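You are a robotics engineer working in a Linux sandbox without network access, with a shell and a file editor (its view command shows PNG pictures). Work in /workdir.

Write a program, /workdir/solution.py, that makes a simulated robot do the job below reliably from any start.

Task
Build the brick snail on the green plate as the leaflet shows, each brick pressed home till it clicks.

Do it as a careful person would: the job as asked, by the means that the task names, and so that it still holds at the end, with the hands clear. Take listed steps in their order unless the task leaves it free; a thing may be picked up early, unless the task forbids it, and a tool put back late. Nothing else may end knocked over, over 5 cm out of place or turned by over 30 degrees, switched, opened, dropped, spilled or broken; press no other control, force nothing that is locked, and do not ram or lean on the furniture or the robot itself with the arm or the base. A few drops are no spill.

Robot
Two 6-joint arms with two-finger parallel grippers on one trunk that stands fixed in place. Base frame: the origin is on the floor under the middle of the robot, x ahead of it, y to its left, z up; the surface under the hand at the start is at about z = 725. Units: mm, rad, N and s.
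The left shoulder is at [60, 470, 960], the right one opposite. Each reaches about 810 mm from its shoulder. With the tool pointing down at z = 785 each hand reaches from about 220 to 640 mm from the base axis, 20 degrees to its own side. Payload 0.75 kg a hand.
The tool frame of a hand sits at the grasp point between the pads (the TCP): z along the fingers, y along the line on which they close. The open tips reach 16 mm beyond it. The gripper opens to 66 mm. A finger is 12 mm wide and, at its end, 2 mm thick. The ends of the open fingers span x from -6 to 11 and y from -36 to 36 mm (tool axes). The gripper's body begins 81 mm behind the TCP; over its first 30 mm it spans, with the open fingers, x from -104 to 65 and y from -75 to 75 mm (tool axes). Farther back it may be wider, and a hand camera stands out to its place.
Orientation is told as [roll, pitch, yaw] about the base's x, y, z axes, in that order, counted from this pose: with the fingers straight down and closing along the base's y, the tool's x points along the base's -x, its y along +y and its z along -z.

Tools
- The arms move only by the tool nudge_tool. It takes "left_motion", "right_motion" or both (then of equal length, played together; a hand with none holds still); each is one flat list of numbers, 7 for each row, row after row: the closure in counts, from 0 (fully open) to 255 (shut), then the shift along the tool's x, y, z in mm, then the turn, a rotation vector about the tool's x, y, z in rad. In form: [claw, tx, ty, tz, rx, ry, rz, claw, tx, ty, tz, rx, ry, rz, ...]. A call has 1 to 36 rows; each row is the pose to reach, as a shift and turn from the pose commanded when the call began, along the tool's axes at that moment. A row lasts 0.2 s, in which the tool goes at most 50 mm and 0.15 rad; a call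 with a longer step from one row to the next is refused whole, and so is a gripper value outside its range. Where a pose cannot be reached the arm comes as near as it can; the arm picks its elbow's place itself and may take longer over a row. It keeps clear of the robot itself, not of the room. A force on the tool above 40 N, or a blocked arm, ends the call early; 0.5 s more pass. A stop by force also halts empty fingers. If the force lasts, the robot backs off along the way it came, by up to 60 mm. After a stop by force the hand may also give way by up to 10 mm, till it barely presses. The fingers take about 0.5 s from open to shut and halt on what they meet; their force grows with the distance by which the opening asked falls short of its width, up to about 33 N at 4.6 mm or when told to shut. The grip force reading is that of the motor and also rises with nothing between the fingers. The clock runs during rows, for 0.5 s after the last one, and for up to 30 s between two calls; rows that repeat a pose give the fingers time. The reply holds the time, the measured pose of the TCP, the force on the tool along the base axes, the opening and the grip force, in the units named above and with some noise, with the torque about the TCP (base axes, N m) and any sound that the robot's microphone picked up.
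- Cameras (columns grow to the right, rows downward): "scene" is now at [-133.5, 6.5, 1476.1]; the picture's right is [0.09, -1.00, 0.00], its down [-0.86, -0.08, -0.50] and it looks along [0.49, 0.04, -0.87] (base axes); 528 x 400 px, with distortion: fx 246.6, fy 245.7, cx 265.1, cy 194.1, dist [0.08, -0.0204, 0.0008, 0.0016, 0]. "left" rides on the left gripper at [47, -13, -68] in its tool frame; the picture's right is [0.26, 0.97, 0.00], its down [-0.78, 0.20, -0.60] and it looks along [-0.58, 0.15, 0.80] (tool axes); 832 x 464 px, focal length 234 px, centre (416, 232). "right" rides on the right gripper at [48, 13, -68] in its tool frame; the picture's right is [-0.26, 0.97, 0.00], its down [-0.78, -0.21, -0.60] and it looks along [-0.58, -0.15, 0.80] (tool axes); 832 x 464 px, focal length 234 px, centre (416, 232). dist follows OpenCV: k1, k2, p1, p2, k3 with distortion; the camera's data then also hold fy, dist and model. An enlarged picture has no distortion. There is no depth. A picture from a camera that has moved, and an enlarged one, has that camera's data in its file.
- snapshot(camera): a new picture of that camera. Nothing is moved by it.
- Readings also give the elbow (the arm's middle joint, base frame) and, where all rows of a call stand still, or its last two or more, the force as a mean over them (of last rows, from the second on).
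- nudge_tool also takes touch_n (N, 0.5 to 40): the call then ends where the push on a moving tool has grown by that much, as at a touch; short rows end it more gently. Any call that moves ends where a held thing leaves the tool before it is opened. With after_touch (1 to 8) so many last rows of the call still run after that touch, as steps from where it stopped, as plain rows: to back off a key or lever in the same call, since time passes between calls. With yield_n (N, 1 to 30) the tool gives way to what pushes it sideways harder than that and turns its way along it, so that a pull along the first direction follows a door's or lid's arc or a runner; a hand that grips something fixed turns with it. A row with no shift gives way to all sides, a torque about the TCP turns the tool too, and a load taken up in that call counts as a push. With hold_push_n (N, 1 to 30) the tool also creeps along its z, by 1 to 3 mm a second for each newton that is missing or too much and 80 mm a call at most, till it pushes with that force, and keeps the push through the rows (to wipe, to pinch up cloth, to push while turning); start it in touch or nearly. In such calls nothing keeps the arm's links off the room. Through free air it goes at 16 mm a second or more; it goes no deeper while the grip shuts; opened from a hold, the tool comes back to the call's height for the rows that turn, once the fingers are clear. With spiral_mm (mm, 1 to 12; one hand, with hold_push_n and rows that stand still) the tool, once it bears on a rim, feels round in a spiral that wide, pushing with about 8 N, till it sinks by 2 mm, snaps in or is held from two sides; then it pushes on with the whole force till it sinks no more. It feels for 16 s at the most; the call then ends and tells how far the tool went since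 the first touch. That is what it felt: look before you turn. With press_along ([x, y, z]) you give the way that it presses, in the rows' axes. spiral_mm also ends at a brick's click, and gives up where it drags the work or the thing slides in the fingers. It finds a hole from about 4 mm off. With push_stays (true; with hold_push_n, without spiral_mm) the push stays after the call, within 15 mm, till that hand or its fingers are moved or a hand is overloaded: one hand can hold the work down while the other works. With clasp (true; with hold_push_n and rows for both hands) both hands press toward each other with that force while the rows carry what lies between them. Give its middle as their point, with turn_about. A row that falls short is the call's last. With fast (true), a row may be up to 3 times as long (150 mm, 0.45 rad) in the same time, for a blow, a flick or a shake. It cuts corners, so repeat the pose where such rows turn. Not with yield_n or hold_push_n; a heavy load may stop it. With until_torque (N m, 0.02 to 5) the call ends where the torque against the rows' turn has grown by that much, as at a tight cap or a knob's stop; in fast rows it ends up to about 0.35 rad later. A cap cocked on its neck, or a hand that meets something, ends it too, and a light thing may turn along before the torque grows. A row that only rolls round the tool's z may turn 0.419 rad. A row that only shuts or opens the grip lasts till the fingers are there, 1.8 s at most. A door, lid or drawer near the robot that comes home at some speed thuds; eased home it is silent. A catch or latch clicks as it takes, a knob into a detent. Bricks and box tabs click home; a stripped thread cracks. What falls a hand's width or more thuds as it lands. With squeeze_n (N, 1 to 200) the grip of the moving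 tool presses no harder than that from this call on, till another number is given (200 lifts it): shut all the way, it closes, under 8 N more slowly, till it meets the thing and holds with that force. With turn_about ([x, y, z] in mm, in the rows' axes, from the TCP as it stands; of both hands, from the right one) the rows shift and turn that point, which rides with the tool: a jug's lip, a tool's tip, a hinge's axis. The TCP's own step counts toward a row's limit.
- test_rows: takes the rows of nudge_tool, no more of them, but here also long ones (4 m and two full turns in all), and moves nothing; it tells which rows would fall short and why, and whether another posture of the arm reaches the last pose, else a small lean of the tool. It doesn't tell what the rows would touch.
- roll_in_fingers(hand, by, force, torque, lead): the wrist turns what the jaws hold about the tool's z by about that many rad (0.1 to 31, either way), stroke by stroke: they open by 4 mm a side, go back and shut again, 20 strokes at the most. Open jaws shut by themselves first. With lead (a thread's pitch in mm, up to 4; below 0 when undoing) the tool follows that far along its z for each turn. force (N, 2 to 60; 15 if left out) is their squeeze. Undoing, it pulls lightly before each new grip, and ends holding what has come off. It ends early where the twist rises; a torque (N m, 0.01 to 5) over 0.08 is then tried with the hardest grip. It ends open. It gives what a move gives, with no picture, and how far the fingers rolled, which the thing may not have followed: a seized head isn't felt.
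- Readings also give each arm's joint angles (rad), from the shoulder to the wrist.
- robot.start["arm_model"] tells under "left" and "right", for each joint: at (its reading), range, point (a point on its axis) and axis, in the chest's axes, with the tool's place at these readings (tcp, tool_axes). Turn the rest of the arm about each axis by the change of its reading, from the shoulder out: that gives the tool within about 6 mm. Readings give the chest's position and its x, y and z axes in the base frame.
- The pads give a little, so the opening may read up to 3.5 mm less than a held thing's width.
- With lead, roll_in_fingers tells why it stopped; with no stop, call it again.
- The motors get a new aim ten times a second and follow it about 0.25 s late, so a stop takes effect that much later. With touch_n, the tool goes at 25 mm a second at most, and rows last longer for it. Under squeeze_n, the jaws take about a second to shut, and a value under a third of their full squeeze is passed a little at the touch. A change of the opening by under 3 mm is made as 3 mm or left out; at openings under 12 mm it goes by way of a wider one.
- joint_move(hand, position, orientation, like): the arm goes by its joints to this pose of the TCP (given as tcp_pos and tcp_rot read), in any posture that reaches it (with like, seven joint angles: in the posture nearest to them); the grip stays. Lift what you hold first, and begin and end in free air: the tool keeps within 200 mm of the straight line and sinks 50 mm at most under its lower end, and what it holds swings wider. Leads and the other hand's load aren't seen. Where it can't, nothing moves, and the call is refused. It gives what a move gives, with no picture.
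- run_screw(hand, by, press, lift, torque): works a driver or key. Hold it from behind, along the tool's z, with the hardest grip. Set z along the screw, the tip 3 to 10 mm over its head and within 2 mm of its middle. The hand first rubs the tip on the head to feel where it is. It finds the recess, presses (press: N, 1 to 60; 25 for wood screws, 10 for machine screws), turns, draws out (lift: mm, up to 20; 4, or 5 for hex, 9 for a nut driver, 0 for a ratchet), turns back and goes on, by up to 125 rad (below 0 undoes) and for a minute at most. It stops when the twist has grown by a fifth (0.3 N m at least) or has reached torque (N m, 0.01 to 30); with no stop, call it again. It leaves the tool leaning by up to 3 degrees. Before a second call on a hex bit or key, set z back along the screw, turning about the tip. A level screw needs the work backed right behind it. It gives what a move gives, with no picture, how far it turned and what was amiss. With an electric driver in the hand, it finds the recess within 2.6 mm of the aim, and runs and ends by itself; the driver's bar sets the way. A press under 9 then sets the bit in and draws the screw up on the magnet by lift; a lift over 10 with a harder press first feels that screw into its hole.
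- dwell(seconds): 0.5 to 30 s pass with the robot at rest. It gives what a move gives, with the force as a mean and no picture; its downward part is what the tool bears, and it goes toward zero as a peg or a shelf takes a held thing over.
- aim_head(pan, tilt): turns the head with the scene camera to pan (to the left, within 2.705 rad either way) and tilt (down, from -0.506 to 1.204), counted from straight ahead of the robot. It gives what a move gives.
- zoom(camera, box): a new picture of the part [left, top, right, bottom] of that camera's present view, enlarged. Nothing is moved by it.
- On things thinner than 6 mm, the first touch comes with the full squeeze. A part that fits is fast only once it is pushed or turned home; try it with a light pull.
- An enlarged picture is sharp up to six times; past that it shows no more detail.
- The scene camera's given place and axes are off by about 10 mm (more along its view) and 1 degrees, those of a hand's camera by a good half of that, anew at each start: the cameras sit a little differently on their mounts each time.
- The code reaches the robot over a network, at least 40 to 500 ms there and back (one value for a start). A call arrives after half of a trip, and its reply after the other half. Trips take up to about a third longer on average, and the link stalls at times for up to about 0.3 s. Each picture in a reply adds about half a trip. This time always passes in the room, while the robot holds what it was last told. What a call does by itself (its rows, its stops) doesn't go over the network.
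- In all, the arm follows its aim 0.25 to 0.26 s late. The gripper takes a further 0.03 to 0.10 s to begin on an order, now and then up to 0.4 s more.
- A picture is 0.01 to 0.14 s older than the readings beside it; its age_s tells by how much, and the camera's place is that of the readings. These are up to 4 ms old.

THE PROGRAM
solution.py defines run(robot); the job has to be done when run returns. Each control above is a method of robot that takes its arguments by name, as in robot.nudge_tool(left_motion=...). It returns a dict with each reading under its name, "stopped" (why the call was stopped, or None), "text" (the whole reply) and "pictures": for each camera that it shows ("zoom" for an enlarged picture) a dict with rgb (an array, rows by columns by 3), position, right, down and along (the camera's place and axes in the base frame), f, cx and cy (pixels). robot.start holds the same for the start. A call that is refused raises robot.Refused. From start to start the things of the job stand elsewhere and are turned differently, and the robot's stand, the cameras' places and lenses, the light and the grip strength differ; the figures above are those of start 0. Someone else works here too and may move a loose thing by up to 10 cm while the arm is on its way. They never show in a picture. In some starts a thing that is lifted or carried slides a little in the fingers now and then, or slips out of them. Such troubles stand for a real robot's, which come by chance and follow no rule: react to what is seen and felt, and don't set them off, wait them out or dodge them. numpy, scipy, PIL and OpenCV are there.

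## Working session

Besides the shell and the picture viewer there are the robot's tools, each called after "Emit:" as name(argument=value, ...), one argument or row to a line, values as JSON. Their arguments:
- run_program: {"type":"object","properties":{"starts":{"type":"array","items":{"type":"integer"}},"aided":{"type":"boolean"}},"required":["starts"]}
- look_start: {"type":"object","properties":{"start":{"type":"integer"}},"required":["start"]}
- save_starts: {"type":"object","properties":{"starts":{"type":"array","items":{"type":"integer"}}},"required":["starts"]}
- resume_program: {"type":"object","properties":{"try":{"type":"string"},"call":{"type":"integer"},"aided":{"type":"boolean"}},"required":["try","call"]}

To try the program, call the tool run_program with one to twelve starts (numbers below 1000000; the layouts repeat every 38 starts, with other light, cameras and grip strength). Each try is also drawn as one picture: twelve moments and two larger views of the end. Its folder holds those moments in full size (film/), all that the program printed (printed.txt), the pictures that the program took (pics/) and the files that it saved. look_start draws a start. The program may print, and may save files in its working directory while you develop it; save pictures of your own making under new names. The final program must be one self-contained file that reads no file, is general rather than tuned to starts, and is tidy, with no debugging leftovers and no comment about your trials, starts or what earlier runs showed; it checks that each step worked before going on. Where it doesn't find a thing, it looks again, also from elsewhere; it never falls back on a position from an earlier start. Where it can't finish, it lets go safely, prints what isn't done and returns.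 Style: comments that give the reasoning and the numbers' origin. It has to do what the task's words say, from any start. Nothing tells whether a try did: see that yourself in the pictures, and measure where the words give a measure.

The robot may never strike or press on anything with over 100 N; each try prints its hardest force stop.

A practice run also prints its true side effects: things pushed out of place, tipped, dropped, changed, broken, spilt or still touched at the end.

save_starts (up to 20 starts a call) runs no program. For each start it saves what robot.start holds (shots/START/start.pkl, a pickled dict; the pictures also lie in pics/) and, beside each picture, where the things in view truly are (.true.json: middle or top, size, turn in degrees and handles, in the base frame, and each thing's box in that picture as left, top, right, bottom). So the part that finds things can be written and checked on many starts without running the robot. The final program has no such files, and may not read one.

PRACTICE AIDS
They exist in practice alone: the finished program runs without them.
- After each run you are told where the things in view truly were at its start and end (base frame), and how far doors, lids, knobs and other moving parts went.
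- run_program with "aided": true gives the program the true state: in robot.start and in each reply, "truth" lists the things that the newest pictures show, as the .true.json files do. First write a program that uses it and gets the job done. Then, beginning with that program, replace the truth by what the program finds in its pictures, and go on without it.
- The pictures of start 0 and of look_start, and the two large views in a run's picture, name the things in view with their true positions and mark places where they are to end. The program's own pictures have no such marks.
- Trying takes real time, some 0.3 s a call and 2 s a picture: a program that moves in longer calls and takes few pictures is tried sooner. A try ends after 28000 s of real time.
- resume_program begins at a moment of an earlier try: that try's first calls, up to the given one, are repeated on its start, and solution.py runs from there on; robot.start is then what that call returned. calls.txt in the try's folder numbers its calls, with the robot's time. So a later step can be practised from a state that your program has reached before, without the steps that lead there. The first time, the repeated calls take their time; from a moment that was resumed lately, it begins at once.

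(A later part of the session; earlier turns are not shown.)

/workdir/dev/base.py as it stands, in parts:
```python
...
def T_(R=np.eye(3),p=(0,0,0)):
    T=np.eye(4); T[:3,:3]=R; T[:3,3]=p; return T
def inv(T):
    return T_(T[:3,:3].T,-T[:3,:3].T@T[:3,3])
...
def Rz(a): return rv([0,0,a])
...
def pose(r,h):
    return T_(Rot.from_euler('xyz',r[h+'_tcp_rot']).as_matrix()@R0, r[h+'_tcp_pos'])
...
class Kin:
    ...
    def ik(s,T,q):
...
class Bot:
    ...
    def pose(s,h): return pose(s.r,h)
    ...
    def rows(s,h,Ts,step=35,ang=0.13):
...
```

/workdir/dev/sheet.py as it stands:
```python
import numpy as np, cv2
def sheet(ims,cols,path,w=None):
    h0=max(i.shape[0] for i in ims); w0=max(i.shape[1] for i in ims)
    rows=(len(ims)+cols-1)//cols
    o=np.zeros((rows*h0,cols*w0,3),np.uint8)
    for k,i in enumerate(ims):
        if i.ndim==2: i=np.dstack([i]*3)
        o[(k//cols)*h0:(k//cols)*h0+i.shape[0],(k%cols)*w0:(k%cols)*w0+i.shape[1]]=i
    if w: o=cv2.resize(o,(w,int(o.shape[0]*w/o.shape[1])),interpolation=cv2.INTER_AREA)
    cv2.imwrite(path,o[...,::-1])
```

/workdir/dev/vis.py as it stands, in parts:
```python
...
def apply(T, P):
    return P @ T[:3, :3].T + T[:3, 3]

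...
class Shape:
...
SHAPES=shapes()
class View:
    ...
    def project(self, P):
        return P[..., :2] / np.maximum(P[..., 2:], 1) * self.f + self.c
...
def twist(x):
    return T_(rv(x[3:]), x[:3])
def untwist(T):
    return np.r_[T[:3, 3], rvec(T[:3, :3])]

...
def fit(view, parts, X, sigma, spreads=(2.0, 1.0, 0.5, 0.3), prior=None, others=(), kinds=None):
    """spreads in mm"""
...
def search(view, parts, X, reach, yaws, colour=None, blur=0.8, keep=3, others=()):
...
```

Emit:
run_program(
  starts=[1,3,11],
  aided=true,
)

```text
start 1: the program ran to its end; ended at 174 s after 119 calls; force stops 0; side effects: none; picture: runs/005_start1/film.png
truly, at the start (base frame, mm): green base plate middle [312.0, -26.0, 730.0], turned -24.0 degrees; yellow two-by-four brick middle [289.0, -239.0, 742.0], turned -90.0 degrees; yellow two-by-four brick middle [409.0, 371.0, 737.0], turned -45.0 degrees; red two-by-four brick middle [311.0, 379.0, 737.0], turned -23.0 degrees; orange two-by-two sloped brick middle [346.0, -292.0, 742.0], turned -93.0 degrees; orange two-by-two sloped brick middle [482.0, 285.0, 737.0], turned -42.0 degrees; red two-by-two building tile middle [352.0, -225.0, 733.0], turned -92.0 degrees; yellow two-by-two brick middle [301.0, 177.0, 742.0], turned 92.0 degrees; yellow two-by-two brick middle [284.0, -319.0, 742.0], turned 87.0 degrees; black round brick middle [283.0, 220.0, 742.0], turned -149.0 degrees; black round brick middle [250.0, 356.0, 737.0], turned -140.0 degrees; white brick tray middle [314.0, 209.0, 732.0], turned -92.0 degrees; grey brick tray middle [360.0, -265.0, 732.0], turned -93.0 degrees; brick snail leaflet middle [716.0, -72.0, 858.0], turned -86.0 degrees
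truly, at the end (base frame, mm): green base plate middle [312.0, -26.0, 730.0], turned -24.0 degrees; yellow two-by-four brick middle [289.0, -239.0, 742.0], turned -90.0 degrees; yellow two-by-four brick middle [409.0, 371.0, 737.0], turned -45.0 degrees; red two-by-four brick middle [311.0, 379.0, 737.0], turned -23.0 degrees; orange two-by-two sloped brick middle [346.0, -292.0, 742.0], turned -93.0 degrees; orange two-by-two sloped brick middle [482.0, 285.0, 737.0], turned -42.0 degrees; red two-by-two building tile middle [352.0, -225.0, 733.0], turned -92.0 degrees; yellow two-by-two brick middle [301.0, 177.0, 742.0], turned 92.0 degrees; yellow two-by-two brick middle [284.0, -319.0, 742.0], turned 87.0 degrees; black round brick middle [283.0, 220.0, 742.0], turned -149.0 degrees; black round brick middle [250.0, 356.0, 737.0], turned -140.0 degrees; grey brick tray middle [360.0, -265.0, 732.0], turned -93.0 degrees; white brick tray middle [314.0, 209.0, 732.0], turned -92.0 degrees
249.90165638923645

start 3: the program ran to its end; ended at 125 s after 119 calls; force stops 0; side effects: none; picture: runs/005_start3/film.png
truly, at the start (base frame, mm): green base plate middle [404.0, 14.0, 730.0], turned 154.0 degrees; yellow two-by-four brick middle [317.0, -196.0, 742.0], turned -85.0 degrees; yellow two-by-four brick middle [428.0, 313.0, 742.0], turned 10.0 degrees; red two-by-four brick middle [324.0, 421.0, 737.0], turned -17.0 degrees; orange two-by-two sloped brick middle [379.0, -243.0, 742.0], turned -88.0 degrees; orange two-by-two sloped brick middle [451.0, 211.0, 742.0], turned -96.0 degrees; red two-by-two building tile middle [379.0, -176.0, 733.0], turned -87.0 degrees; yellow two-by-two brick middle [382.0, 216.0, 742.0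], turned 89.0 degrees; yellow two-by-two brick middle [319.0, -276.0, 742.0], turned 92.0 degrees; black round brick middle [485.0, 288.0, 742.0], turned -140.0 degrees; black round brick middle [348.0, 310.0, 742.0], turned 8.0 degrees; grey brick tray middle [390.0, -216.0, 732.0], turned -88.0 degrees; white brick tray middle [396.0, 248.0, 732.0], turned -95.0 degrees; brick snail leaflet middle [749.0, 29.0, 858.0], turned -83.0 degrees
truly, at the end (base frame, mm): green base plate middle [404.0, 14.0, 730.0], turned 154.0 degrees; yellow two-by-four brick middle [317.0, -196.0, 742.0], turned -85.0 degrees; yellow two-by-four brick middle [428.0, 313.0, 742.0], turned 10.0 degrees; red two-by-four brick middle [324.0, 421.0, 737.0], turned -17.0 degrees; orange two-by-two sloped brick middle [379.0, -243.0, 742.0], turned -88.0 degrees; orange two-by-two sloped brick middle [451.0, 211.0, 742.0], turned -96.0 degrees; red two-by-two building tile middle [379.0, -176.0, 733.0], turned -87.0 degrees; yellow two-by-two brick middle [382.0, 216.0, 742.0], turned 89.0 degrees; yellow two-by-two brick middle [319.0, -276.0, 742.0], turned 92.0 degrees; black round brick middle [348.0, 310.0, 742.0], turned 8.0 degrees; white brick tray middle [396.0, 248.0, 732.0], turned -95.0 degrees; grey brick tray middle [390.0, -216.0, 732.0], turned -88.0 degrees
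194.5292830467224

start 11: the program ran to its end; ended at 159 s after 119 calls; force stops 0; side effects: none; picture: runs/005_start11/film.png
truly, at the start (base frame, mm): green base plate middle [340.0, -4.0, 730.0], turned -113.0 degrees; yellow two-by-four brick middle [330.0, -254.0, 742.0], turned -84.0 degrees; yellow two-by-four brick middle [388.0, 249.0, 742.0], turned -51.0 degrees; red two-by-four brick middle [473.0, 202.0, 742.0], turned 82.0 degrees; orange two-by-two sloped brick middle [392.0, -300.0, 742.0], turned -87.0 degrees; orange two-by-two sloped brick middle [545.0, 169.0, 737.0], turned -28.0 degrees; red two-by-two building tile middle [391.0, -233.0, 733.0], turned -86.0 degrees; yellow two-by-two brick middle [389.0, 182.0, 742.0], turned 94.0 degrees; yellow two-by-two brick middle [333.0, -334.0, 742.0], turned 93.0 degrees; black round brick middle [329.0, 266.0, 742.0], turned 43.0 degrees; black round brick middle [279.0, 361.0, 737.0], turned 160.0 degrees; grey brick tray middle [403.0, -272.0, 732.0], turned -87.0 degrees; white brick tray middle [400.0, 215.0, 732.0], turned -90.0 degrees
truly, at the end (base frame, mm): green base plate middle [340.0, -4.0, 730.0], turned -113.0 degrees; yellow two-by-four brick middle [330.0, -254.0, 742.0], turned -84.0 degrees; yellow two-by-four brick middle [388.0, 249.0, 742.0], turned -51.0 degrees; red two-by-four brick middle [473.0, 202.0, 742.0], turned 82.0 degrees; orange two-by-two sloped brick middle [392.0, -300.0, 742.0], turned -87.0 degrees; orange two-by-two sloped brick middle [545.0, 169.0, 737.0], turned -28.0 degrees; red two-by-two building tile middle [391.0, -233.0, 733.0], turned -86.0 degrees; yellow two-by-two brick middle [389.0, 182.0, 742.0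], turned 94.0 degrees; yellow two-by-two brick middle [333.0, -334.0, 742.0], turned 93.0 degrees; black round brick middle [329.0, 266.0, 742.0], turned 43.0 degrees; black round brick middle [279.0, 361.0, 737.0], turned 160.0 degrees; grey brick tray middle [403.0, -272.0, 732.0], turned -87.0 degrees; white brick tray middle [400.0, 215.0, 732.0], turned -90.0 degrees
238.4497046470642
```

```bash
cd /workdir; python3 - <<'E'
import sys,pickle; sys.path.insert(0,'dev')
from sheet import *
L=pickle.load(open('runs/005_start3/log.pkl','rb'))
P=[l for l in L if l['kind']=='pic' and l['tag'].startswith('finger')]
print([(l['r'][l['cam']+'_gripper_width']) for l in P])
sheet([P[i]['pic']['rgb'] for i in (0,1,4,5,8,9,14,15)],2,'pics/a.png',w=1400)
E
```

```text
[65.9, 65.9, 48.0, 48.0, 32.1, 32.1, 16.9, 16.9, 0.0, 0.0, 65.9, 65.9, 48.0, 48.0, 32.1, 32.1, 16.9, 16.9, 0.0, 0.0]
```

View /workdir/pics/a.png

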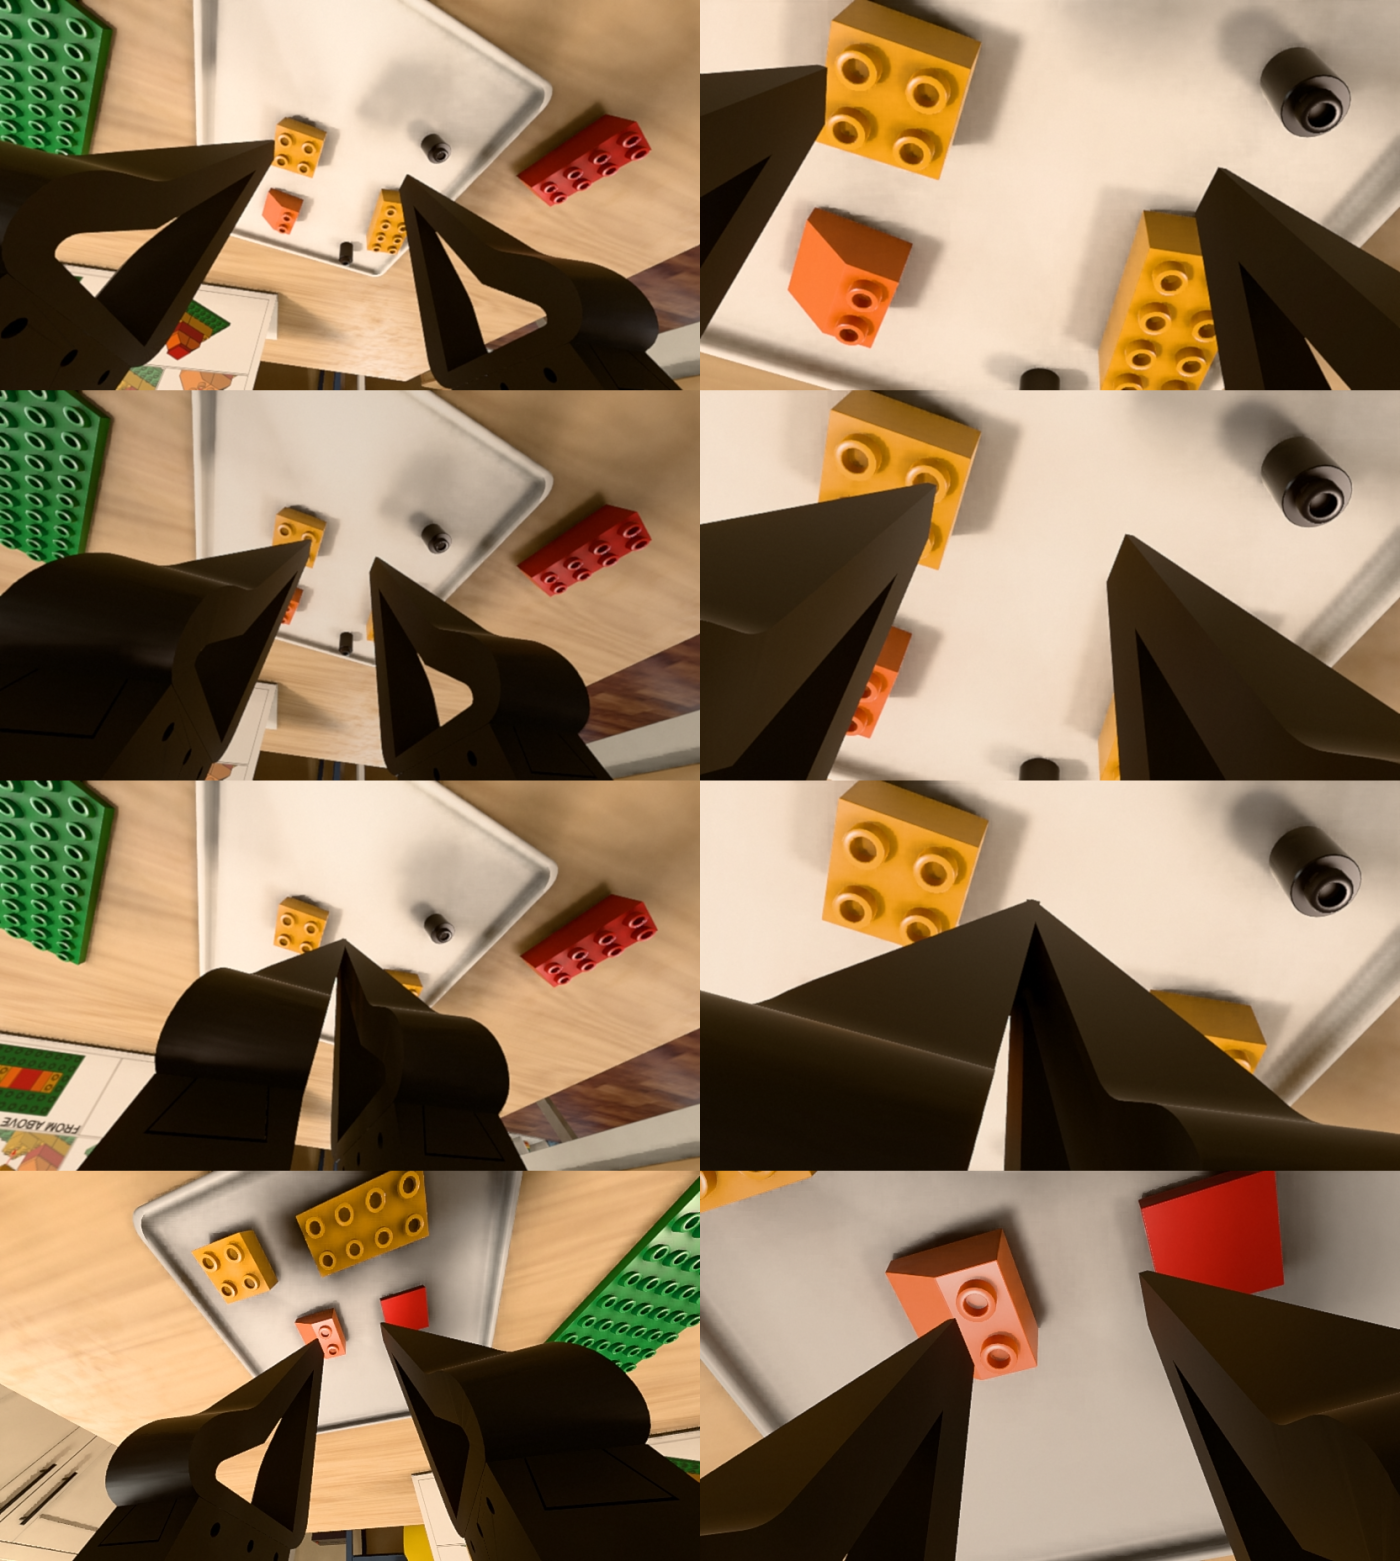

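```bash
cd /workdir; cat > dev/t2.py <<'E'
import sys,pickle,time; sys.path.insert(0,'dev')
from sheet import *
from vis import *
from base import *
from scipy.optimize import least_squares
data=[]
for si,s in enumerate((1,3,11)):
    L=pickle.load(open(f'runs/005_start{s}/log.pkl','rb'))
    for l in L:
        if l['kind']=='pic' and l['tag']=='fingerzoom':
            h=l['cam']; w=l['r'][h+'_gripper_width']
            if w<10: continue
            v=View(l['pic']); M=inv(pose(l['r'],h))@v.T
            g=cv2.GaussianBlur(v.rgb.max(2),(0,0),1)
            m=(g<105).astype(np.uint8)
            n,lab=cv2.connectedComponents(m)
            ids=[i for i in np.unique(lab[-1]) if i>0]
            m=np.isin(lab,ids).astype(np.uint8)
            cs,_=cv2.findContours(m,cv2.RETR_EXTERNAL,cv2.CHAIN_APPROX_NONE)
            pts=np.vstack([c[:,0] for c in cs if len(c)>200]).astype(float)
            pts=pts[(pts[:,0]>2)&(pts[:,0]<829)&(pts[:,1]<461)][::3]
            data.append((si*2+(h=='right'),v,M,w,pts))
def corners(p,w,sg):
    xa,t,xc,yc,xd,yd,zb=p
    P=np.array([[xc,yc,-14],[xa,t,16],[xa,0,16],[-xa,0,zb],[xd,yd,-14]],float)
    P[:,1]=(P[:,1]+w/2)*sg
    return P
def seg(pts,a,b):
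    d=b-a; t=np.clip((pts-a)@d/(d@d),0,1); return np.linalg.norm(pts-a-t[:,None]*d,axis=1),t
def res(x,sel=None,ret=False):
    out=[];S=[]
    for k,(c,v,M,w,pts) in enumerate(data):
        Mt=M@twist(x[7+6*c:13+6*c]); B=inv(Mt)
        if sel is not None: pts=pts[sel[k]]
        ds=[];ok=[]
        for sg in (1,-1):
            uv=v.project(apply(B,corners(x[:7],w,sg)))
            for i in range(4):
                d,t=seg(pts,uv[i],uv[i+1]); ds.append(d); ok.append(~((i==0)&(t<0.15))&~((i==3)&(t>0.9)))
        ds=np.array(ds); j=ds.argmin(0); out.append(ds.min(0)); S.append(np.array(ok)[j,np.arange(len(j))])
    if ret: return out,S
    return np.r_[np.concatenate(out),(x[7:].reshape(-1,6)/[3,3,3,.005,.005,.005]).ravel()*3]
x=np.r_[5,1,18,10,-12,1.5,16,np.zeros(36)]
for thr in (60,40,15,6,3):
    o,S=res(x,ret=True); sel=[(a<thr)&b for a,b in zip(o,S)]
    x=least_squares(res,x,args=(sel,),loss='soft_l1',f_scale=thr/4,x_scale=np.r_[np.ones(7),np.tile([1,1,1,.01,.01,.01],6)],max_nfev=30).x
    print(thr,np.round(x[:7],2),np.median(res(x,sel)))
print(np.round(x[7:].reshape(-1,6)*[1,1,1,57,57,57],2))
ims=[]
for c,v,M,w,pts in data[::3]:
    im=v.rgb.copy(); B=inv(M@twist(x[7+6*c:13+6*c]))
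    for sg in (1,-1): cv2.polylines(im,[v.project(apply(B,corners(x[:7],w,sg))).round().astype(np.int32)],False,(0,255,255),1)
    ims.append(im)
sheet(ims[:6],2,'pics/a.png',w=1400)
E
python3 dev/t2.py
```

```text
60 [  4.98   1.54  10.67  15.75 -17.79   3.69  17.47] 1.5431819702591878
40 [  4.88   1.61  11.23  14.59 -16.19   3.29  16.51] 1.1222025652626595
15 [  4.82   1.49  11.06  14.84 -16.     3.23  15.99] 0.7634039502987497
6 [  4.8    1.48  11.05  14.93 -15.75   3.13  15.84] 0.6487765453405427
3 [  4.79   1.51  10.97  15.14 -15.68   3.1   15.8 ] 0.5774613774403108
[[-1.07 -1.27  2.29 -0.9  -0.28  0.54]
 [ 2.44  0.51  5.51 -0.85 -0.27  0.28]
 [ 0.84  3.03 -1.62  0.05  0.51 -0.65]
 [ 2.47  2.94 -4.92 -0.08 -0.32  0.16]
 [-5.68  2.43  7.14  0.03  0.3  -0.23]
 [ 4.55  5.54 -7.89  0.12 -0.01 -0.36]]
```

View /workdir/pics/a.png

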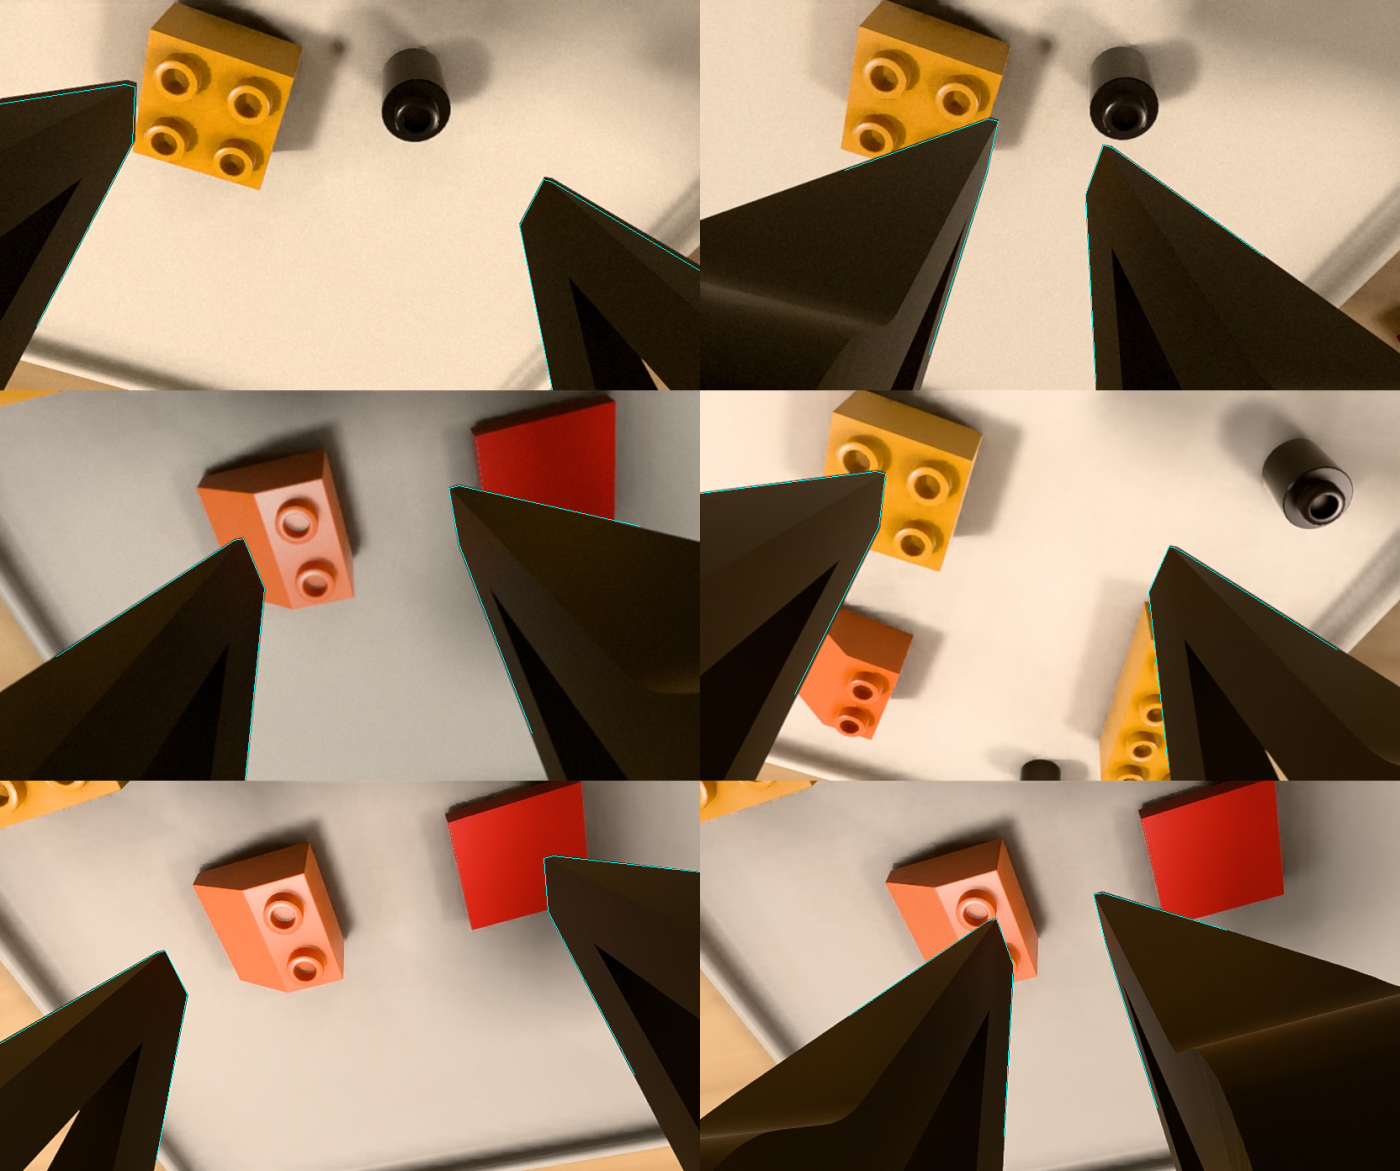

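```bash
cd /workdir; cat >> dev/vis.py <<'E'

def finger(side):
    tip = [(x, y, 16) for x in (-4.8, 4.8) for y in (0, 1.5)]
    root = [(-15.7, 3.1, -14), (15.7, 3.1, -14), (11, 15.1, -14), (-11, 15.1, -14)]
    return Shape(np.array(tip + root) * [1, side, 1])

def finger_bulk(side):
    """what may hide things"""
    tip = [(x, y, 16) for x in (-4.8, 4.8) for y in (0, 1.5)]
    root = [(-26, 6, -42), (26, 6, -42), (17, 28, -42), (-17, 28, -42)]
    return Shape(np.array(tip + root) * [1, side, 1])

class Outline:
    def __init__(self, side):
        line = np.array([(11, 15.1, -14), (4.8, 1.5, 16), (4.8, 0, 16), (-4.8, 0, 16), (-15.7, 3.1, -14)]) * [1, side, 1]
        P, D = [], []
        for a, b, lo, hi, n in ((0, 1, 0.3, 0.97, 24), (2, 3, 0.08, 0.92, 16), (3, 4, 0.03, 1, 24)):
            d = line[b] - line[a]
            P.append(line[a] + np.outer(np.linspace(lo, hi, n), d)); D.append(np.tile(d / np.linalg.norm(d), (n, 1)))
        self.P, self.D = np.vstack(P), np.vstack(D)
    def edges(self, eye): return self.P, self.D, np.zeros(len(self.P))
    def hides(self, eye, P, grow=0): return np.zeros(len(P), bool)
OUTLINE={s:Outline(s) for s in (1,-1)}
BULK={s:finger_bulk(s) for s in (1,-1)}

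def find_mount(view, M, width):
    """M: camera in tool, as stated"""
    grey = view.rgb.max(2).astype(np.float32)
    level = np.percentile(grey, 75)
    dark = View.__new__(View); dark.__dict__.update(view.__dict__); dark.blockers=[]
    dark.tone = cv2.GaussianBlur(np.dstack([np.clip(grey / level, 0.2, 0.65)] * 3), (0, 0), 0.8)
    parts = [(OUTLINE[s], T_(p=(0, s * width / 2, 0))) for s in (1, -1)]
    X = inv(M)
    f = fit(dark, parts, X, [15, 15, 15, .003, .003, .003], (8, 6, 4, 2, 1, .5, .3))
    f = fit(view, parts, f.X, [15, 15, 15, .01, .01, .01], (.4, .3, .3),prior=X)
    return inv(f.X), f.score

def block_fingers(view, M, width):
    B=inv(M)
    view.blockers=[(BULK[s], B@T_(p=(0,s*width/2,0)), 0.7) for s in (1,-1)]

def green_of(rgb):
    c=rgb.astype(np.float32); return np.clip((c[...,1]-c[...,0])/(c[...,1]+20)*10,0,1)

def find_plate(v,X,parts,reach=30):
    green=green_of(v.rgb)
    best=None
    for sc,Y in search(v,parts,X,reach,np.radians(np.arange(-9,10,3)),green,blur=1.5,keep=2):
        for way in (0,1):
            if way: Y=fit(v,parts,Y,[10,10,10,.07,.07,.07],(4,3,2,1),kinds=[0]).X
            f=fit(v,parts,Y,[10,10,10,.07,.07,.07],(2,1.5,1,1,.5,.3,.3))
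            if best is None or f.score>best.score: best=f
    return best
E
cat > dev/t3.py <<'E'
import sys,pickle,time; sys.path.insert(0,'dev')
from sheet import *
from vis import *
from base import *
np.set_printoptions(suppress=True,linewidth=200)
parts=[(SHAPES['plate'],np.eye(4))]
out={}
for s in (1,3,11):
    L=pickle.load(open(f'runs/005_start{s}/log.pkl','rb'))
    st=pickle.load(open(f'shots/{s}/start.pkl','rb'))
    pl=[t for t in [l for l in L if l['kind']=='pic'][0]['truth'] if 'plate' in t['name']][0]
    W=T_(Rz(np.radians(pl['yaw'])),[*pl['centre'][:2],725])
    for h in ('left','right'):
        k=Kin(st,h)
        P=[l for l in L if l['kind']=='pic' and l['cam']==h]
        M0=inv(pose(P[3]['r'],h))@View(P[3]['pic']).T
        Ms=[find_mount(View(l['pic']),M0,l['r'][h+'_gripper_width']) for l in P[:6]+P[10:13]]
        print(s,h,np.round(M0[:3,3],1))
        if s==1: 
          for M,sc in Ms: print('   ',np.round(untwist(inv(M0)@M)*[1,1,1,57,57,57],2),round(sc,2))
        M=Ms[0][0]; X=None; rows=[]
        for i,l in enumerate(L):
            if l['kind']=='pic' and l['cam']==h and not l['tag'].startswith('finger'):
                v=View(l['pic']); block_fingers(v,M,66)
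                f=find_plate(v,inv(v.T)@W,parts) if X is None else fit(v,parts,X@inv(inv(Tp)@v.T)if 0 else inv(v.T)@Tp@X,[10,10,10,.07,.07,.07],(2,1.5,1,1,.5,.3,.3))
                if f.score<0.45: f=find_plate(v,inv(v.T)@W,parts)
                X=f.X; Tp=v.T
                Tt=W@inv(f.X)@inv(M); Tr=v.T@inv(M0)
                qr=np.array(l['r'][h+'_joint angles'])[J]
                qr2=k.ik(Tr,qr); qt=k.ik(Tt,qr); qc=k.ik(L[i-1]['cmd'][h],qr)
                rows.append((l['tag'],f.score,qr2-qc,qt-qr2,Tr[:3,3]-L[i-1]['cmd'][h][:3,3],Tt[:3,3]-Tr[:3,3],qr2-qr))
        m1=np.mean([r[2] for r in rows],0); m2=np.mean([r[3] for r in rows],0); m3=np.mean([r[4] for r in rows],0); m4=np.mean([r[5] for r in rows],0)
        print('  mean read-cmd mrad',np.round(m1*1e3),'true-read',np.round(m2*1e3),np.round(m3,1),np.round(m4,1))
        if s!=3:
          for r in rows: print(f'  {r[0]:10s} {r[1]:.2f}',np.round((r[2]-m1)*1e3).astype(int),np.round((r[3]-m2)*1e3).astype(int),np.round(r[4]-m3,1),np.round(r[5]-m4,1),np.round(r[6]*1e3).astype(int))
E
python3 dev/t3.py
```

```text
1 left [ 47.6 -10.1 -68.4]
    [-1.52 -0.4   2.48 -0.2   0.01  0.5 ] 0.96
    [-1.53  0.06  1.65 -0.15 -0.03  0.41] 0.92
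    [-1.58 -0.3   2.24 -0.17  0.02  0.36] 0.96
    [-1.57  0.03  1.52 -0.18  0.02  0.36] 0.93
    [-1.62 -0.26  2.27 -0.15  0.05  0.26] 0.91
    [-1.62  0.21  1.24 -0.12  0.05  0.22] 0.94
    [-1.52 -0.27  2.24 -0.18 -0.01  0.51] 0.96
    [-1.52 -0.28  2.24 -0.19 -0.01  0.51] 0.96
    [-1.53 -0.27  2.18 -0.2  -0.    0.48] 0.89
  mean read-cmd mrad [-0.  7. -6. -4.  6.  1.] true-read [ 14. -48.  84.  11. -93. 122.] [ 0.7  0.8 -1.8] [-8.5 -5.2  2.7]
  play 0 1   0.59 [ 2 -7 -7 -1  2 -1] [ 0  1 -1  0  2  0] [ 0.2 -2.7  5.6] [0.1 0.2 0.1] [ 2  0 -2 -1  3 -1]
  play 0 -1  0.59 [-3 -7  1 -1 -7 -1] [-1  0  0  2  1 -2] [ 2.5 -1.2  3.7] [0.3 0.2 0.1] [ 0  0 -2 -1  1  0]
  play 1 1   0.57 [-2 38  0  1  2 -1] [  2  13 -22  -4  19   2] [ -1.7   6.  -20.8] [ 0.1 -1.1 -0.8] [ 0  0 -2  0  3  0]
  play 1 -1  0.59 [  0 -10  -1   0   1   1] [0 0 0 0 0 0] [ 0.8 -1.5  6.1] [ 0.1  0.1 -0. ] [ 0  3 -2  2  3  1]
  play 2 1   0.58 [  0 -10  -1   1   3   1] [ 0 -2  5 -1 -4  0] [ 0.5 -1.1  6. ] [-0.   0.2  0. ] [0 0 0 0 0 1]
  play 2 -1  0.58 [ 0 -9  0 -2  0  1] [0 0 0 0 1 0] [ 1.  -1.1  5.2] [-0.1  0.   0.3] [ 0  1  3  0  2 -1]
  play 3 1   0.59 [ 0 -9  0  3  0 -1] [ 0 -2  2  0 -1  0] [ 0.4 -1.6  5.3] [-0.1  0.2  0.2] [ 0  1 -1  1  2 -1]
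  play 3 -1  0.58 [  0 -10   0  -3   4   1] [-1  0  0  2  0 -1] [ 0.9 -0.4  5.6] [ 0.1  0.2 -0.2] [ 0  1  0  0  1 -1]
  play 4 1   0.60 [ 0 -9 -1  0 11  1] [ 2  3 -6 -3  7  2] [-0.2  0.5  5.3] [-0.2 -0.2 -0.2] [ 0  2 -2 -1  1 -1]
  play 4 -1  0.59 [  0 -10   0   0  -2   2] [-1 -1  1  1 -1 -1] [ 0.8 -1.6  5.3] [0.3 0.2 0. ] [1 1 0 3 6 0]
  play 5 1   0.58 [  0 -11   6  -1  -5   2] [-1 -1  0  3 -1 -1] [ 0.8 -0.7  4.3] [0.1 0.  0.2] [ 0  0  1  0  1 -2]
  play 5 -1  0.58 [  0 -10   5  -1  -5  -2] [-1 -2  2  2 -2 -1] [ 0.6 -0.9  4.2] [0.2 0.2 0.2] [1 1 0 1 2 1]
  plain 0    0.56 [ 2 23 10 -1 -6 -7] [ 0 -1  2  1 -3 -1] [ -3.2   4.  -15.4] [ 0.  -0.2  0. ] [ 0 -1 -2  1  2  0]
  dither 0   0.56 [ 1 24 -2  0  3  3] [ 1 -5  8 -1 -8  0] [ -2.3   2.7 -12.7] [-0.2  0.1  0.1] [ 1  1 -2 -1  4 -1]
  plain 1    0.57 [-3 25 -1  6  3 -4] [ 0  2 -4  1  2 -1] [ -1.2   3.8 -13.5] [ 0.2 -0.4 -0.3] [-1  1  0  0  2 -1]
  dither 1   0.56 [-1 25  0  0  3 -1] [ 1 -1  1 -1 -3  1] [ -1.3   4.  -13.7] [-0.1 -0.4 -0.1] [ 0  0  0  1  2 -1]
  plain 2    0.59 [  1  -8   3  -1 -10   3] [ 1  3 -5 -2  5  2] [ 0.6 -2.3  3.6] [-0.2 -0.2 -0.1] [ 1  1 -3  1  3 -1]
  dither 2   0.58 [ 1 -8 -1  0  2 -2] [ 0 -3  6 -1 -5  1] [ 0.1 -1.2  4.7] [-0.2  0.3  0.2] [ 0  1 -2 -1  3 -1]
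  plain 3    0.59 [ 3 -8 -3  0 -5  6] [ 0 -2  3 -1 -2  1] [ 0.1 -3.3  5.3] [-0.3  0.1  0.1] [ 0  1 -2 -1  3  0]
  dither 3   0.58 [ 0 -8 -6  0  6  0] [-1 -4  8  1 -6  0] [ 0.6 -1.5  6. ] [0.  0.4 0.1] [ 1  1 -1 -1  1  0]
1 right [ 47.9  10.6 -67.1]
    [ 1.96  1.2   6.22 -0.13 -0.    0.02] 0.95
    [ 2.    1.72  5.3  -0.13 -0.03  0.01] 0.94
    [ 2.    1.24  6.3  -0.1  -0.04  0.06] 0.94
    [ 1.98  1.77  5.08 -0.12 -0.03  0.02] 0.94
    [ 1.95  1.17  6.63 -0.11 -0.05  0.02] 0.92
    [ 1.96  1.82  4.98 -0.11 -0.03  0.01] 0.95
    [ 1.93  1.32  6.06 -0.11 -0.01  0.01] 0.96
    [ 1.93  1.31  6.08 -0.11 -0.01  0.01] 0.96
    [ 1.95  1.37  5.96 -0.1   0.01  0.03] 0.95
  mean read-cmd mrad [-0.  1. -0. -5. -0.  1.] true-read [ -8.  -5.  -3.  15.  38. -17.] [ 0.8 -0.5 -0.4] [-1.8 -5.8  3.6]
  play 0 1   0.53 [ 4 -9  2  0  2  1] [-1  0  1  2  0 -2] [-1.7  1.1  3.8] [-0.1 -0.2 -0. ] [ 0  1 -2  0  2 -1]
  play 0 -1  0.53 [-2 -9  2  0  1  2] [ 1 -2  3 -2 -4  1] [1.1 0.  4.2] [-0.1 -0.2 -0. ] [ 1  0 -1  0  0 -1]
  play 1 1   0.51 [-2 30 -3 -1  3  3] [ 2 -4  7 -5 -7  6] [ -1.1  -3.8 -14.2] [-0.5 -0.1  0.1] [-1 -1  1  0  1 -1]
  play 1 -1  0.53 [ -1 -13  -1  -3  -2   1] [ 0  0  0  0  0 -1] [2.  1.7 6.8] [ 0.  0. -0.] [ 0 -1  2  0  1 -1]
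  play 2 1   0.53 [ -1 -11   7   0   1   1] [-1  2 -3  2  2 -2] [-0.1 -1.1  3.8] [ 0.3  0.1 -0.3] [ 0  0  1  0  1 -1]
  play 2 -1  0.54 [-1 -9 -3  0  0  1] [ 0  1 -2  1  2 -2] [1.4 1.8 5.5] [ 0.  -0.   0.1] [ 0  0  3  1  0 -1]
  play 3 1   0.53 [  0 -10  -2   2   1   1] [ 1 -1  2 -2 -3  1] [0.6 1.7 5.6] [-0. -0.  0.] [ 0 -1  1 -1  0 -1]
  play 3 -1  0.53 [  0 -10  -1  -3   2   0] [0 0 0 0 0 0] [1.4 1.  5.7] [-0.   0.  -0.2] [ 0 -1  1  0  2 -2]
  play 4 1   0.53 [-1 -8 -2  0  1  0] [ 0 -1  2 -1 -2  0] [1.1 1.4 4.6] [-0.2 -0.1  0.1] [ 0 -1  0  1  0 -2]
  play 4 -1  0.53 [ 0 -8 -1  0 -6  0] [ 0  0 -1  0  1  0] [1.7 2.3 4.5] [-0.   0.1  0.1] [ 0 -1  1  0  0 -2]
  play 5 1   0.53 [-1 -8 -2  1  0  2] [ 0  0 -1  0  1  0] [1.  1.6 4.7] [-0.1  0.1 -0.1] [ 0 -1  0 -1  2 -2]
  play 5 -1  0.53 [-1 -7 -3  0  4 -4] [ 0  0  1  1 -1 -1] [0.8 0.7 4.4] [-0.   0.1 -0.1] [ 0 -2  2  1 -1  1]
  plain 0    0.51 [ 1 25  4  2  1  0] [-2  1 -2  4  2 -2] [ -3.4  -3.9 -13.7] [ 0.2 -0.  -0.1] [ 0 -1 -2  0  3  3]
  dither 0   0.52 [ 0 24 -1  1 -2  1] [ 0  4 -7 -1  7  2] [ -1.3  -2.2 -11.8] [0.2 0.3 0.1] [ 0 -2  1 -1  0 -1]
  plain 1    0.51 [-2 29  3  3  3 -6] [-1  3 -6  1  6  0] [ -2.4  -5.1 -15.6] [0.2 0.2 0.1] [ 0 -1  0 -1  0 -1]
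  dither 1   0.51 [ 1 26 -3 -1  5  1] [ 1  0  0 -2  1  2] [ -2.3  -3.1 -12.5] [-0.  -0.   0.2] [ 0 -2  0 -1  2  0]
  plain 2    0.53 [  2 -10   6  -1  -9   0] [ 1 -2  4 -2 -3  2] [0.1 1.6 3.7] [-0.2 -0.2  0. ] [ 0 -1 -1 -1  0  0]
  dither 2   0.52 [ 0 -5  1  0  1 -2] [-1  1 -2  3  1 -3] [0.3 0.1 2.2] [ 0.2  0.  -0.1] [ 0 -1  1  0  2 -2]
  plain 3    0.53 [  3 -10   1   0  -7   0] [ 0  0 -1  0  1 -1] [-0.1  2.9  4.7] [0.3 0.  0.1] [-1 -1  0  0  2  0]
  dither 3   0.53 [-1 -5 -4  0  2 -2] [ 0 -2  4  1 -4  0] [1.  1.2 3.7] [-0.1 -0.2  0.1] [ 0 -1  1 -1  2 -2]
3 left [ 47.8 -10.1 -68.5]
  mean read-cmd mrad [ 0.  6. -1. -5. -1. -0.] true-read [ -3. -41.  64.  43. -57.  37.] [ 0.5  0.7 -2.9] [-5.6 -2.8  4.4]
3 right [ 47.6  10.2 -67.4]
  mean read-cmd mrad [ 0.  8. -7. -5.  4.  1.] true-read [ 25.  14. -33. -41.  23.  52.] [ 0.6 -0.5 -2.4] [-3.5  5.5  1.7]
11 left [ 47.9 -10.6 -68.5]
  mean read-cmd mrad [-1.  2.  0. -2. -0. -2.] true-read [ -3. -11.  18.   0.   7. -48.] [ 0.8  0.9 -0.9] [-1.2  5.2  1.1]
  play 0 1   0.53 [  2 -11   2   2   3  -3] [  0  -8  15   0 -13   0] [-1.3 -1.3  5.6] [-0.3  0.5  0.3] [ 0 -1  2  1 -1 -4]
  play 0 -1  0.54 [ -6 -12   2   4   3  -4] [-3 -6 10  6 -9 -5] [2.2 0.8 5.8] [0.4 0.7 0.3] [-1 -1  2  1 -1 -1]
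  play 1 1   0.53 [-2 33 -1  0  8  2] [-3  0  1  8 -1 -6] [ -2.    5.6 -17.4] [ 0.3 -0.   0.2] [-2  0  1  1 -2 -2]
  play 1 -1  0.53 [-1 -9 -4  0  7  1] [ 3  4 -6 -6  6  6] [ 0.9 -1.   6.2] [-0.2 -0.3 -0.3] [-2  0  1  2 -1 -2]
  play 2 1   0.54 [ 0 -9  0 -1  6  3] [-3 -6 10  6 -9 -5] [ 0.5 -0.1  5.2] [0.4 0.8 0.3] [-2  0  2  1 -2 -1]
  play 2 -1  0.54 [-1 -8  0  2 -2  2] [-3 -4  7  6 -6 -5] [ 0.8 -1.4  4.5] [0.3 0.5 0.3] [-2  0  4  3 -2 -2]
  play 3 1   0.54 [ 0 -7 -2  1  4  1] [  5   9 -16 -10  14   8] [ 0.4 -0.8  4.6] [-0.4 -0.9 -0.5] [-2  0  1  2 -3 -2]
  play 3 -1  0.54 [ 0 -8 -2  0  1 -1] [-3 -6  9  5 -7 -4] [ 0.9 -1.3  4.8] [0.2 0.7 0.4] [-2  0  3  2 -2 -2]
  play 4 1   0.53 [-1 -9  1  1 10  0] [  5   3  -3 -10   2   8] [-0.3  0.9  4.9] [-0.6 -0.7 -0.5] [-2 -2  5  2 -3 -3]
  play 4 -1  0.54 [ 0 -8 -2  1 -8 -1] [-2 -3  5  5 -4 -4] [ 1.8 -2.8  5. ] [0.1 0.4 0.1] [-2  0  2  2 -1 -4]
  play 5 1   0.54 [ 0 -8 -2  2 -3  2] [  4   7 -11  -9  10   7] [ 0.9 -2.1  4.9] [-0.3 -0.6 -0.7] [-2  0  3  1 -2 -2]
  play 5 -1  0.54 [ 0 -8 -2  0 -3 -1] [-3 -3  5  7 -4 -6] [ 1.3 -1.8  4.7] [0.4 0.5 0.4] [-2  0  3  2 -2 -2]
  plain 0    0.53 [ 3 23  9 -3 -4 -1] [-3  1 -2  7  1 -5] [ -3.6   3.8 -15. ] [ 0.3 -0.1  0.4] [-1 -2  2  2 -1 -4]
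  dither 0   0.56 [ 0 23  2  1  3  1] [  6  11 -18 -13  15   8] [ -2.5   3.9 -13.2] [-0.4 -1.  -0.8] [-2 -1  1  2 -1 -2]
  plain 1    0.53 [-1 24  8 -1 -5 -2] [-4 -1  1  8 -1 -6] [ -2.    4.5 -15.2] [0.4 0.2 0.4] [ 0 -1  0  1 -2 -3]
  dither 1   0.56 [ 1 23  4  0 -8 -1] [  6  10 -16 -13  13   9] [ -2.1   2.3 -13.9] [-0.6 -1.1 -0.9] [-1 -1  2  2 -1 -4]
  plain 2    0.53 [ 2 -8 -1 -1 -8 -1] [  5   7 -12 -10  11   8] [ 0.7 -3.5  5.1] [-0.4 -0.8 -0.6] [ 0  1  1  1 -2 -2]
  dither 2   0.54 [-2 -6  1  0 -2 -1] [-3 -4  6  6 -5 -4] [ 1.4 -0.4  3.2] [0.2 0.4 0.4] [-1 -1  1  2 -2 -4]
  plain 3    0.54 [ 5 -9 -8 -4 -4  2] [ 0 -6 10  0 -9  0] [ 0.6 -4.9  7.5] [0.  0.5 0.4] [-1  0  3  1 -3 -2]
  dither 3   0.54 [ 0 -4 -2 -4  1  2] [-3 -4  5  6 -4 -4] [ 1.3 -0.5  2.8] [0.2 0.4 0.5] [-2 -1  2  2 -4 -2]
11 right [ 47.6  10.  -67.4]
  mean read-cmd mrad [ 0.  7. -8. -8.  6.  4.] true-read [  8.  23. -47.  -9.  54. -54.] [ 1.4 -0.6 -1.7] [-2.4  1.3  1.1]
  play 0 1   0.61 [ 2 -6 -4  2  6  0] [ 0  1 -3 -1  2  0] [-0.7  1.6  4.5] [0.1 0.3 0. ] [ 0  1  0 -1  0  1]
  play 0 -1  0.61 [-4 -6 -4  3  6  0] [ 0  2 -3  1  2 -1] [ 2.1 -0.1  4.5] [ 0.2  0.2 -0.1] [ 0  1  0 -1  0  1]
  play 1 1   0.59 [-3 30  4  2  1 -1] [ 1 -2  4 -2 -3  2] [ -2.1  -5.6 -17.4] [-0.4 -0.2 -0.1] [ 1  1 -1 -1  1  0]
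  play 1 -1  0.60 [  0 -12   4   2   0   1] [-1  1 -2  1  1 -1] [0.2 0.6 5.4] [ 0.2  0.1 -0.1] [ 1  1  0 -1  0  0]
  play 2 1   0.61 [  0 -11   4  -1   0   1] [-1  1 -2  2  1 -2] [0.4 0.1 4.8] [0.3 0.  0. ] [ 1  0 -1 -1  0  1]
  play 2 -1  0.61 [  0 -10  -3   0   3   2] [ 0  0 -1  0  0  0] [0.9 1.5 6.2] [0.2 0.1 0.1] [1 1 1 0 1 1]
  play 3 1   0.61 [ -1 -10   3   3  -4  -1] [ 0  1 -1  1  1  0] [0.4 1.1 4.4] [ 0.1  0.1 -0.1] [ 1  1 -2 -2  1  0]
  play 3 -1  0.60 [ 0 -9 -1 -4 -1  1] [-1 -1  1  1 -1 -1] [1.5 1.  4.8] [ 0.2 -0.2  0.1] [ 1  2 -3 -1  2  1]
  play 4 1   0.61 [ 0 -9  1 -1  2  2] [ 0  0  0  0 -1 -1] [0.7 0.6 4.8] [0.1 0.  0.1] [ 1  2 -2 -1  2  1]
  play 4 -1  0.60 [ 0 -8 -2 -1  2  2] [-1  0 -1  2  0 -2] [0.9 1.  4.8] [0.2 0.  0.1] [ 1  1 -2 -1  2  1]
  play 5 1   0.61 [ 0 -8 -2 -1  0 -1] [ 0  0  0  1  0 -1] [1.2 1.3 4.8] [0. 0. 0.] [ 1  1 -2 -1  1  0]
  play 5 -1  0.61 [ 0 -8 -1 -1  0 -3] [-1  0  0  2 -1 -2] [1.2 1.2 4.7] [ 0.2 -0.1 -0.1] [ 1  1 -2 -2  1  0]
  plain 0    0.59 [ 2 25  5  0 -3 -2] [ 1 -1  2 -1 -1  2] [ -3.3  -3.5 -15.1] [-0.3 -0.2  0.1] [ 0  1 -2 -1  0  0]
  dither 0   0.60 [ 0 24  2 -1 -4 -1] [ 1  0  0 -1  1  2] [ -1.5  -3.2 -13.7] [-0.3 -0.  -0.2] [-1  0 -1 -1  1  1]
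  plain 1    0.59 [-3 27  5  1 -5 -4] [ 1 -1  1 -1  1  2] [ -1.2  -4.5 -15.9] [-0.4 -0.2  0. ] [ 1  1 -2 -1  2  1]
  dither 1   0.60 [ 0 22  1  1 -1 -1] [ 1  0  0 -2  2  2] [ -1.8  -2.8 -12.2] [-0.2 -0.2 -0. ] [ 1  2 -2 -2  2  0]
  plain 2    0.61 [  4 -11   1  -5 -10   3] [ 0  0  1  0 -1 -1] [0.5 3.6 5.6] [ 0.1  0.  -0.1] [ 1  0 -2 -2  0  0]
  dither 2   0.60 [ 1 -4 -3  1  2  1] [ 0  0  0 -1  0  0] [0.1 1.4 3.1] [-0.  -0.1  0.1] [ 0  2 -3 -2  1  0]
  plain 3    0.61 [ 3 -9 -9 -1  2  2] [ 0  0  1 -1 -2  0] [0.5 3.9 7.6] [ 0.  -0.1 -0.1] [ 2  2 -2 -1  2  0]
  dither 3   0.60 [ 1 -7  0  1  2  1] [ 0  0  0 -1  0  1] [-0.2  0.9  4. ] [-0.1  0.2  0.1] [ 0  0 -2 -1  0  0]
```

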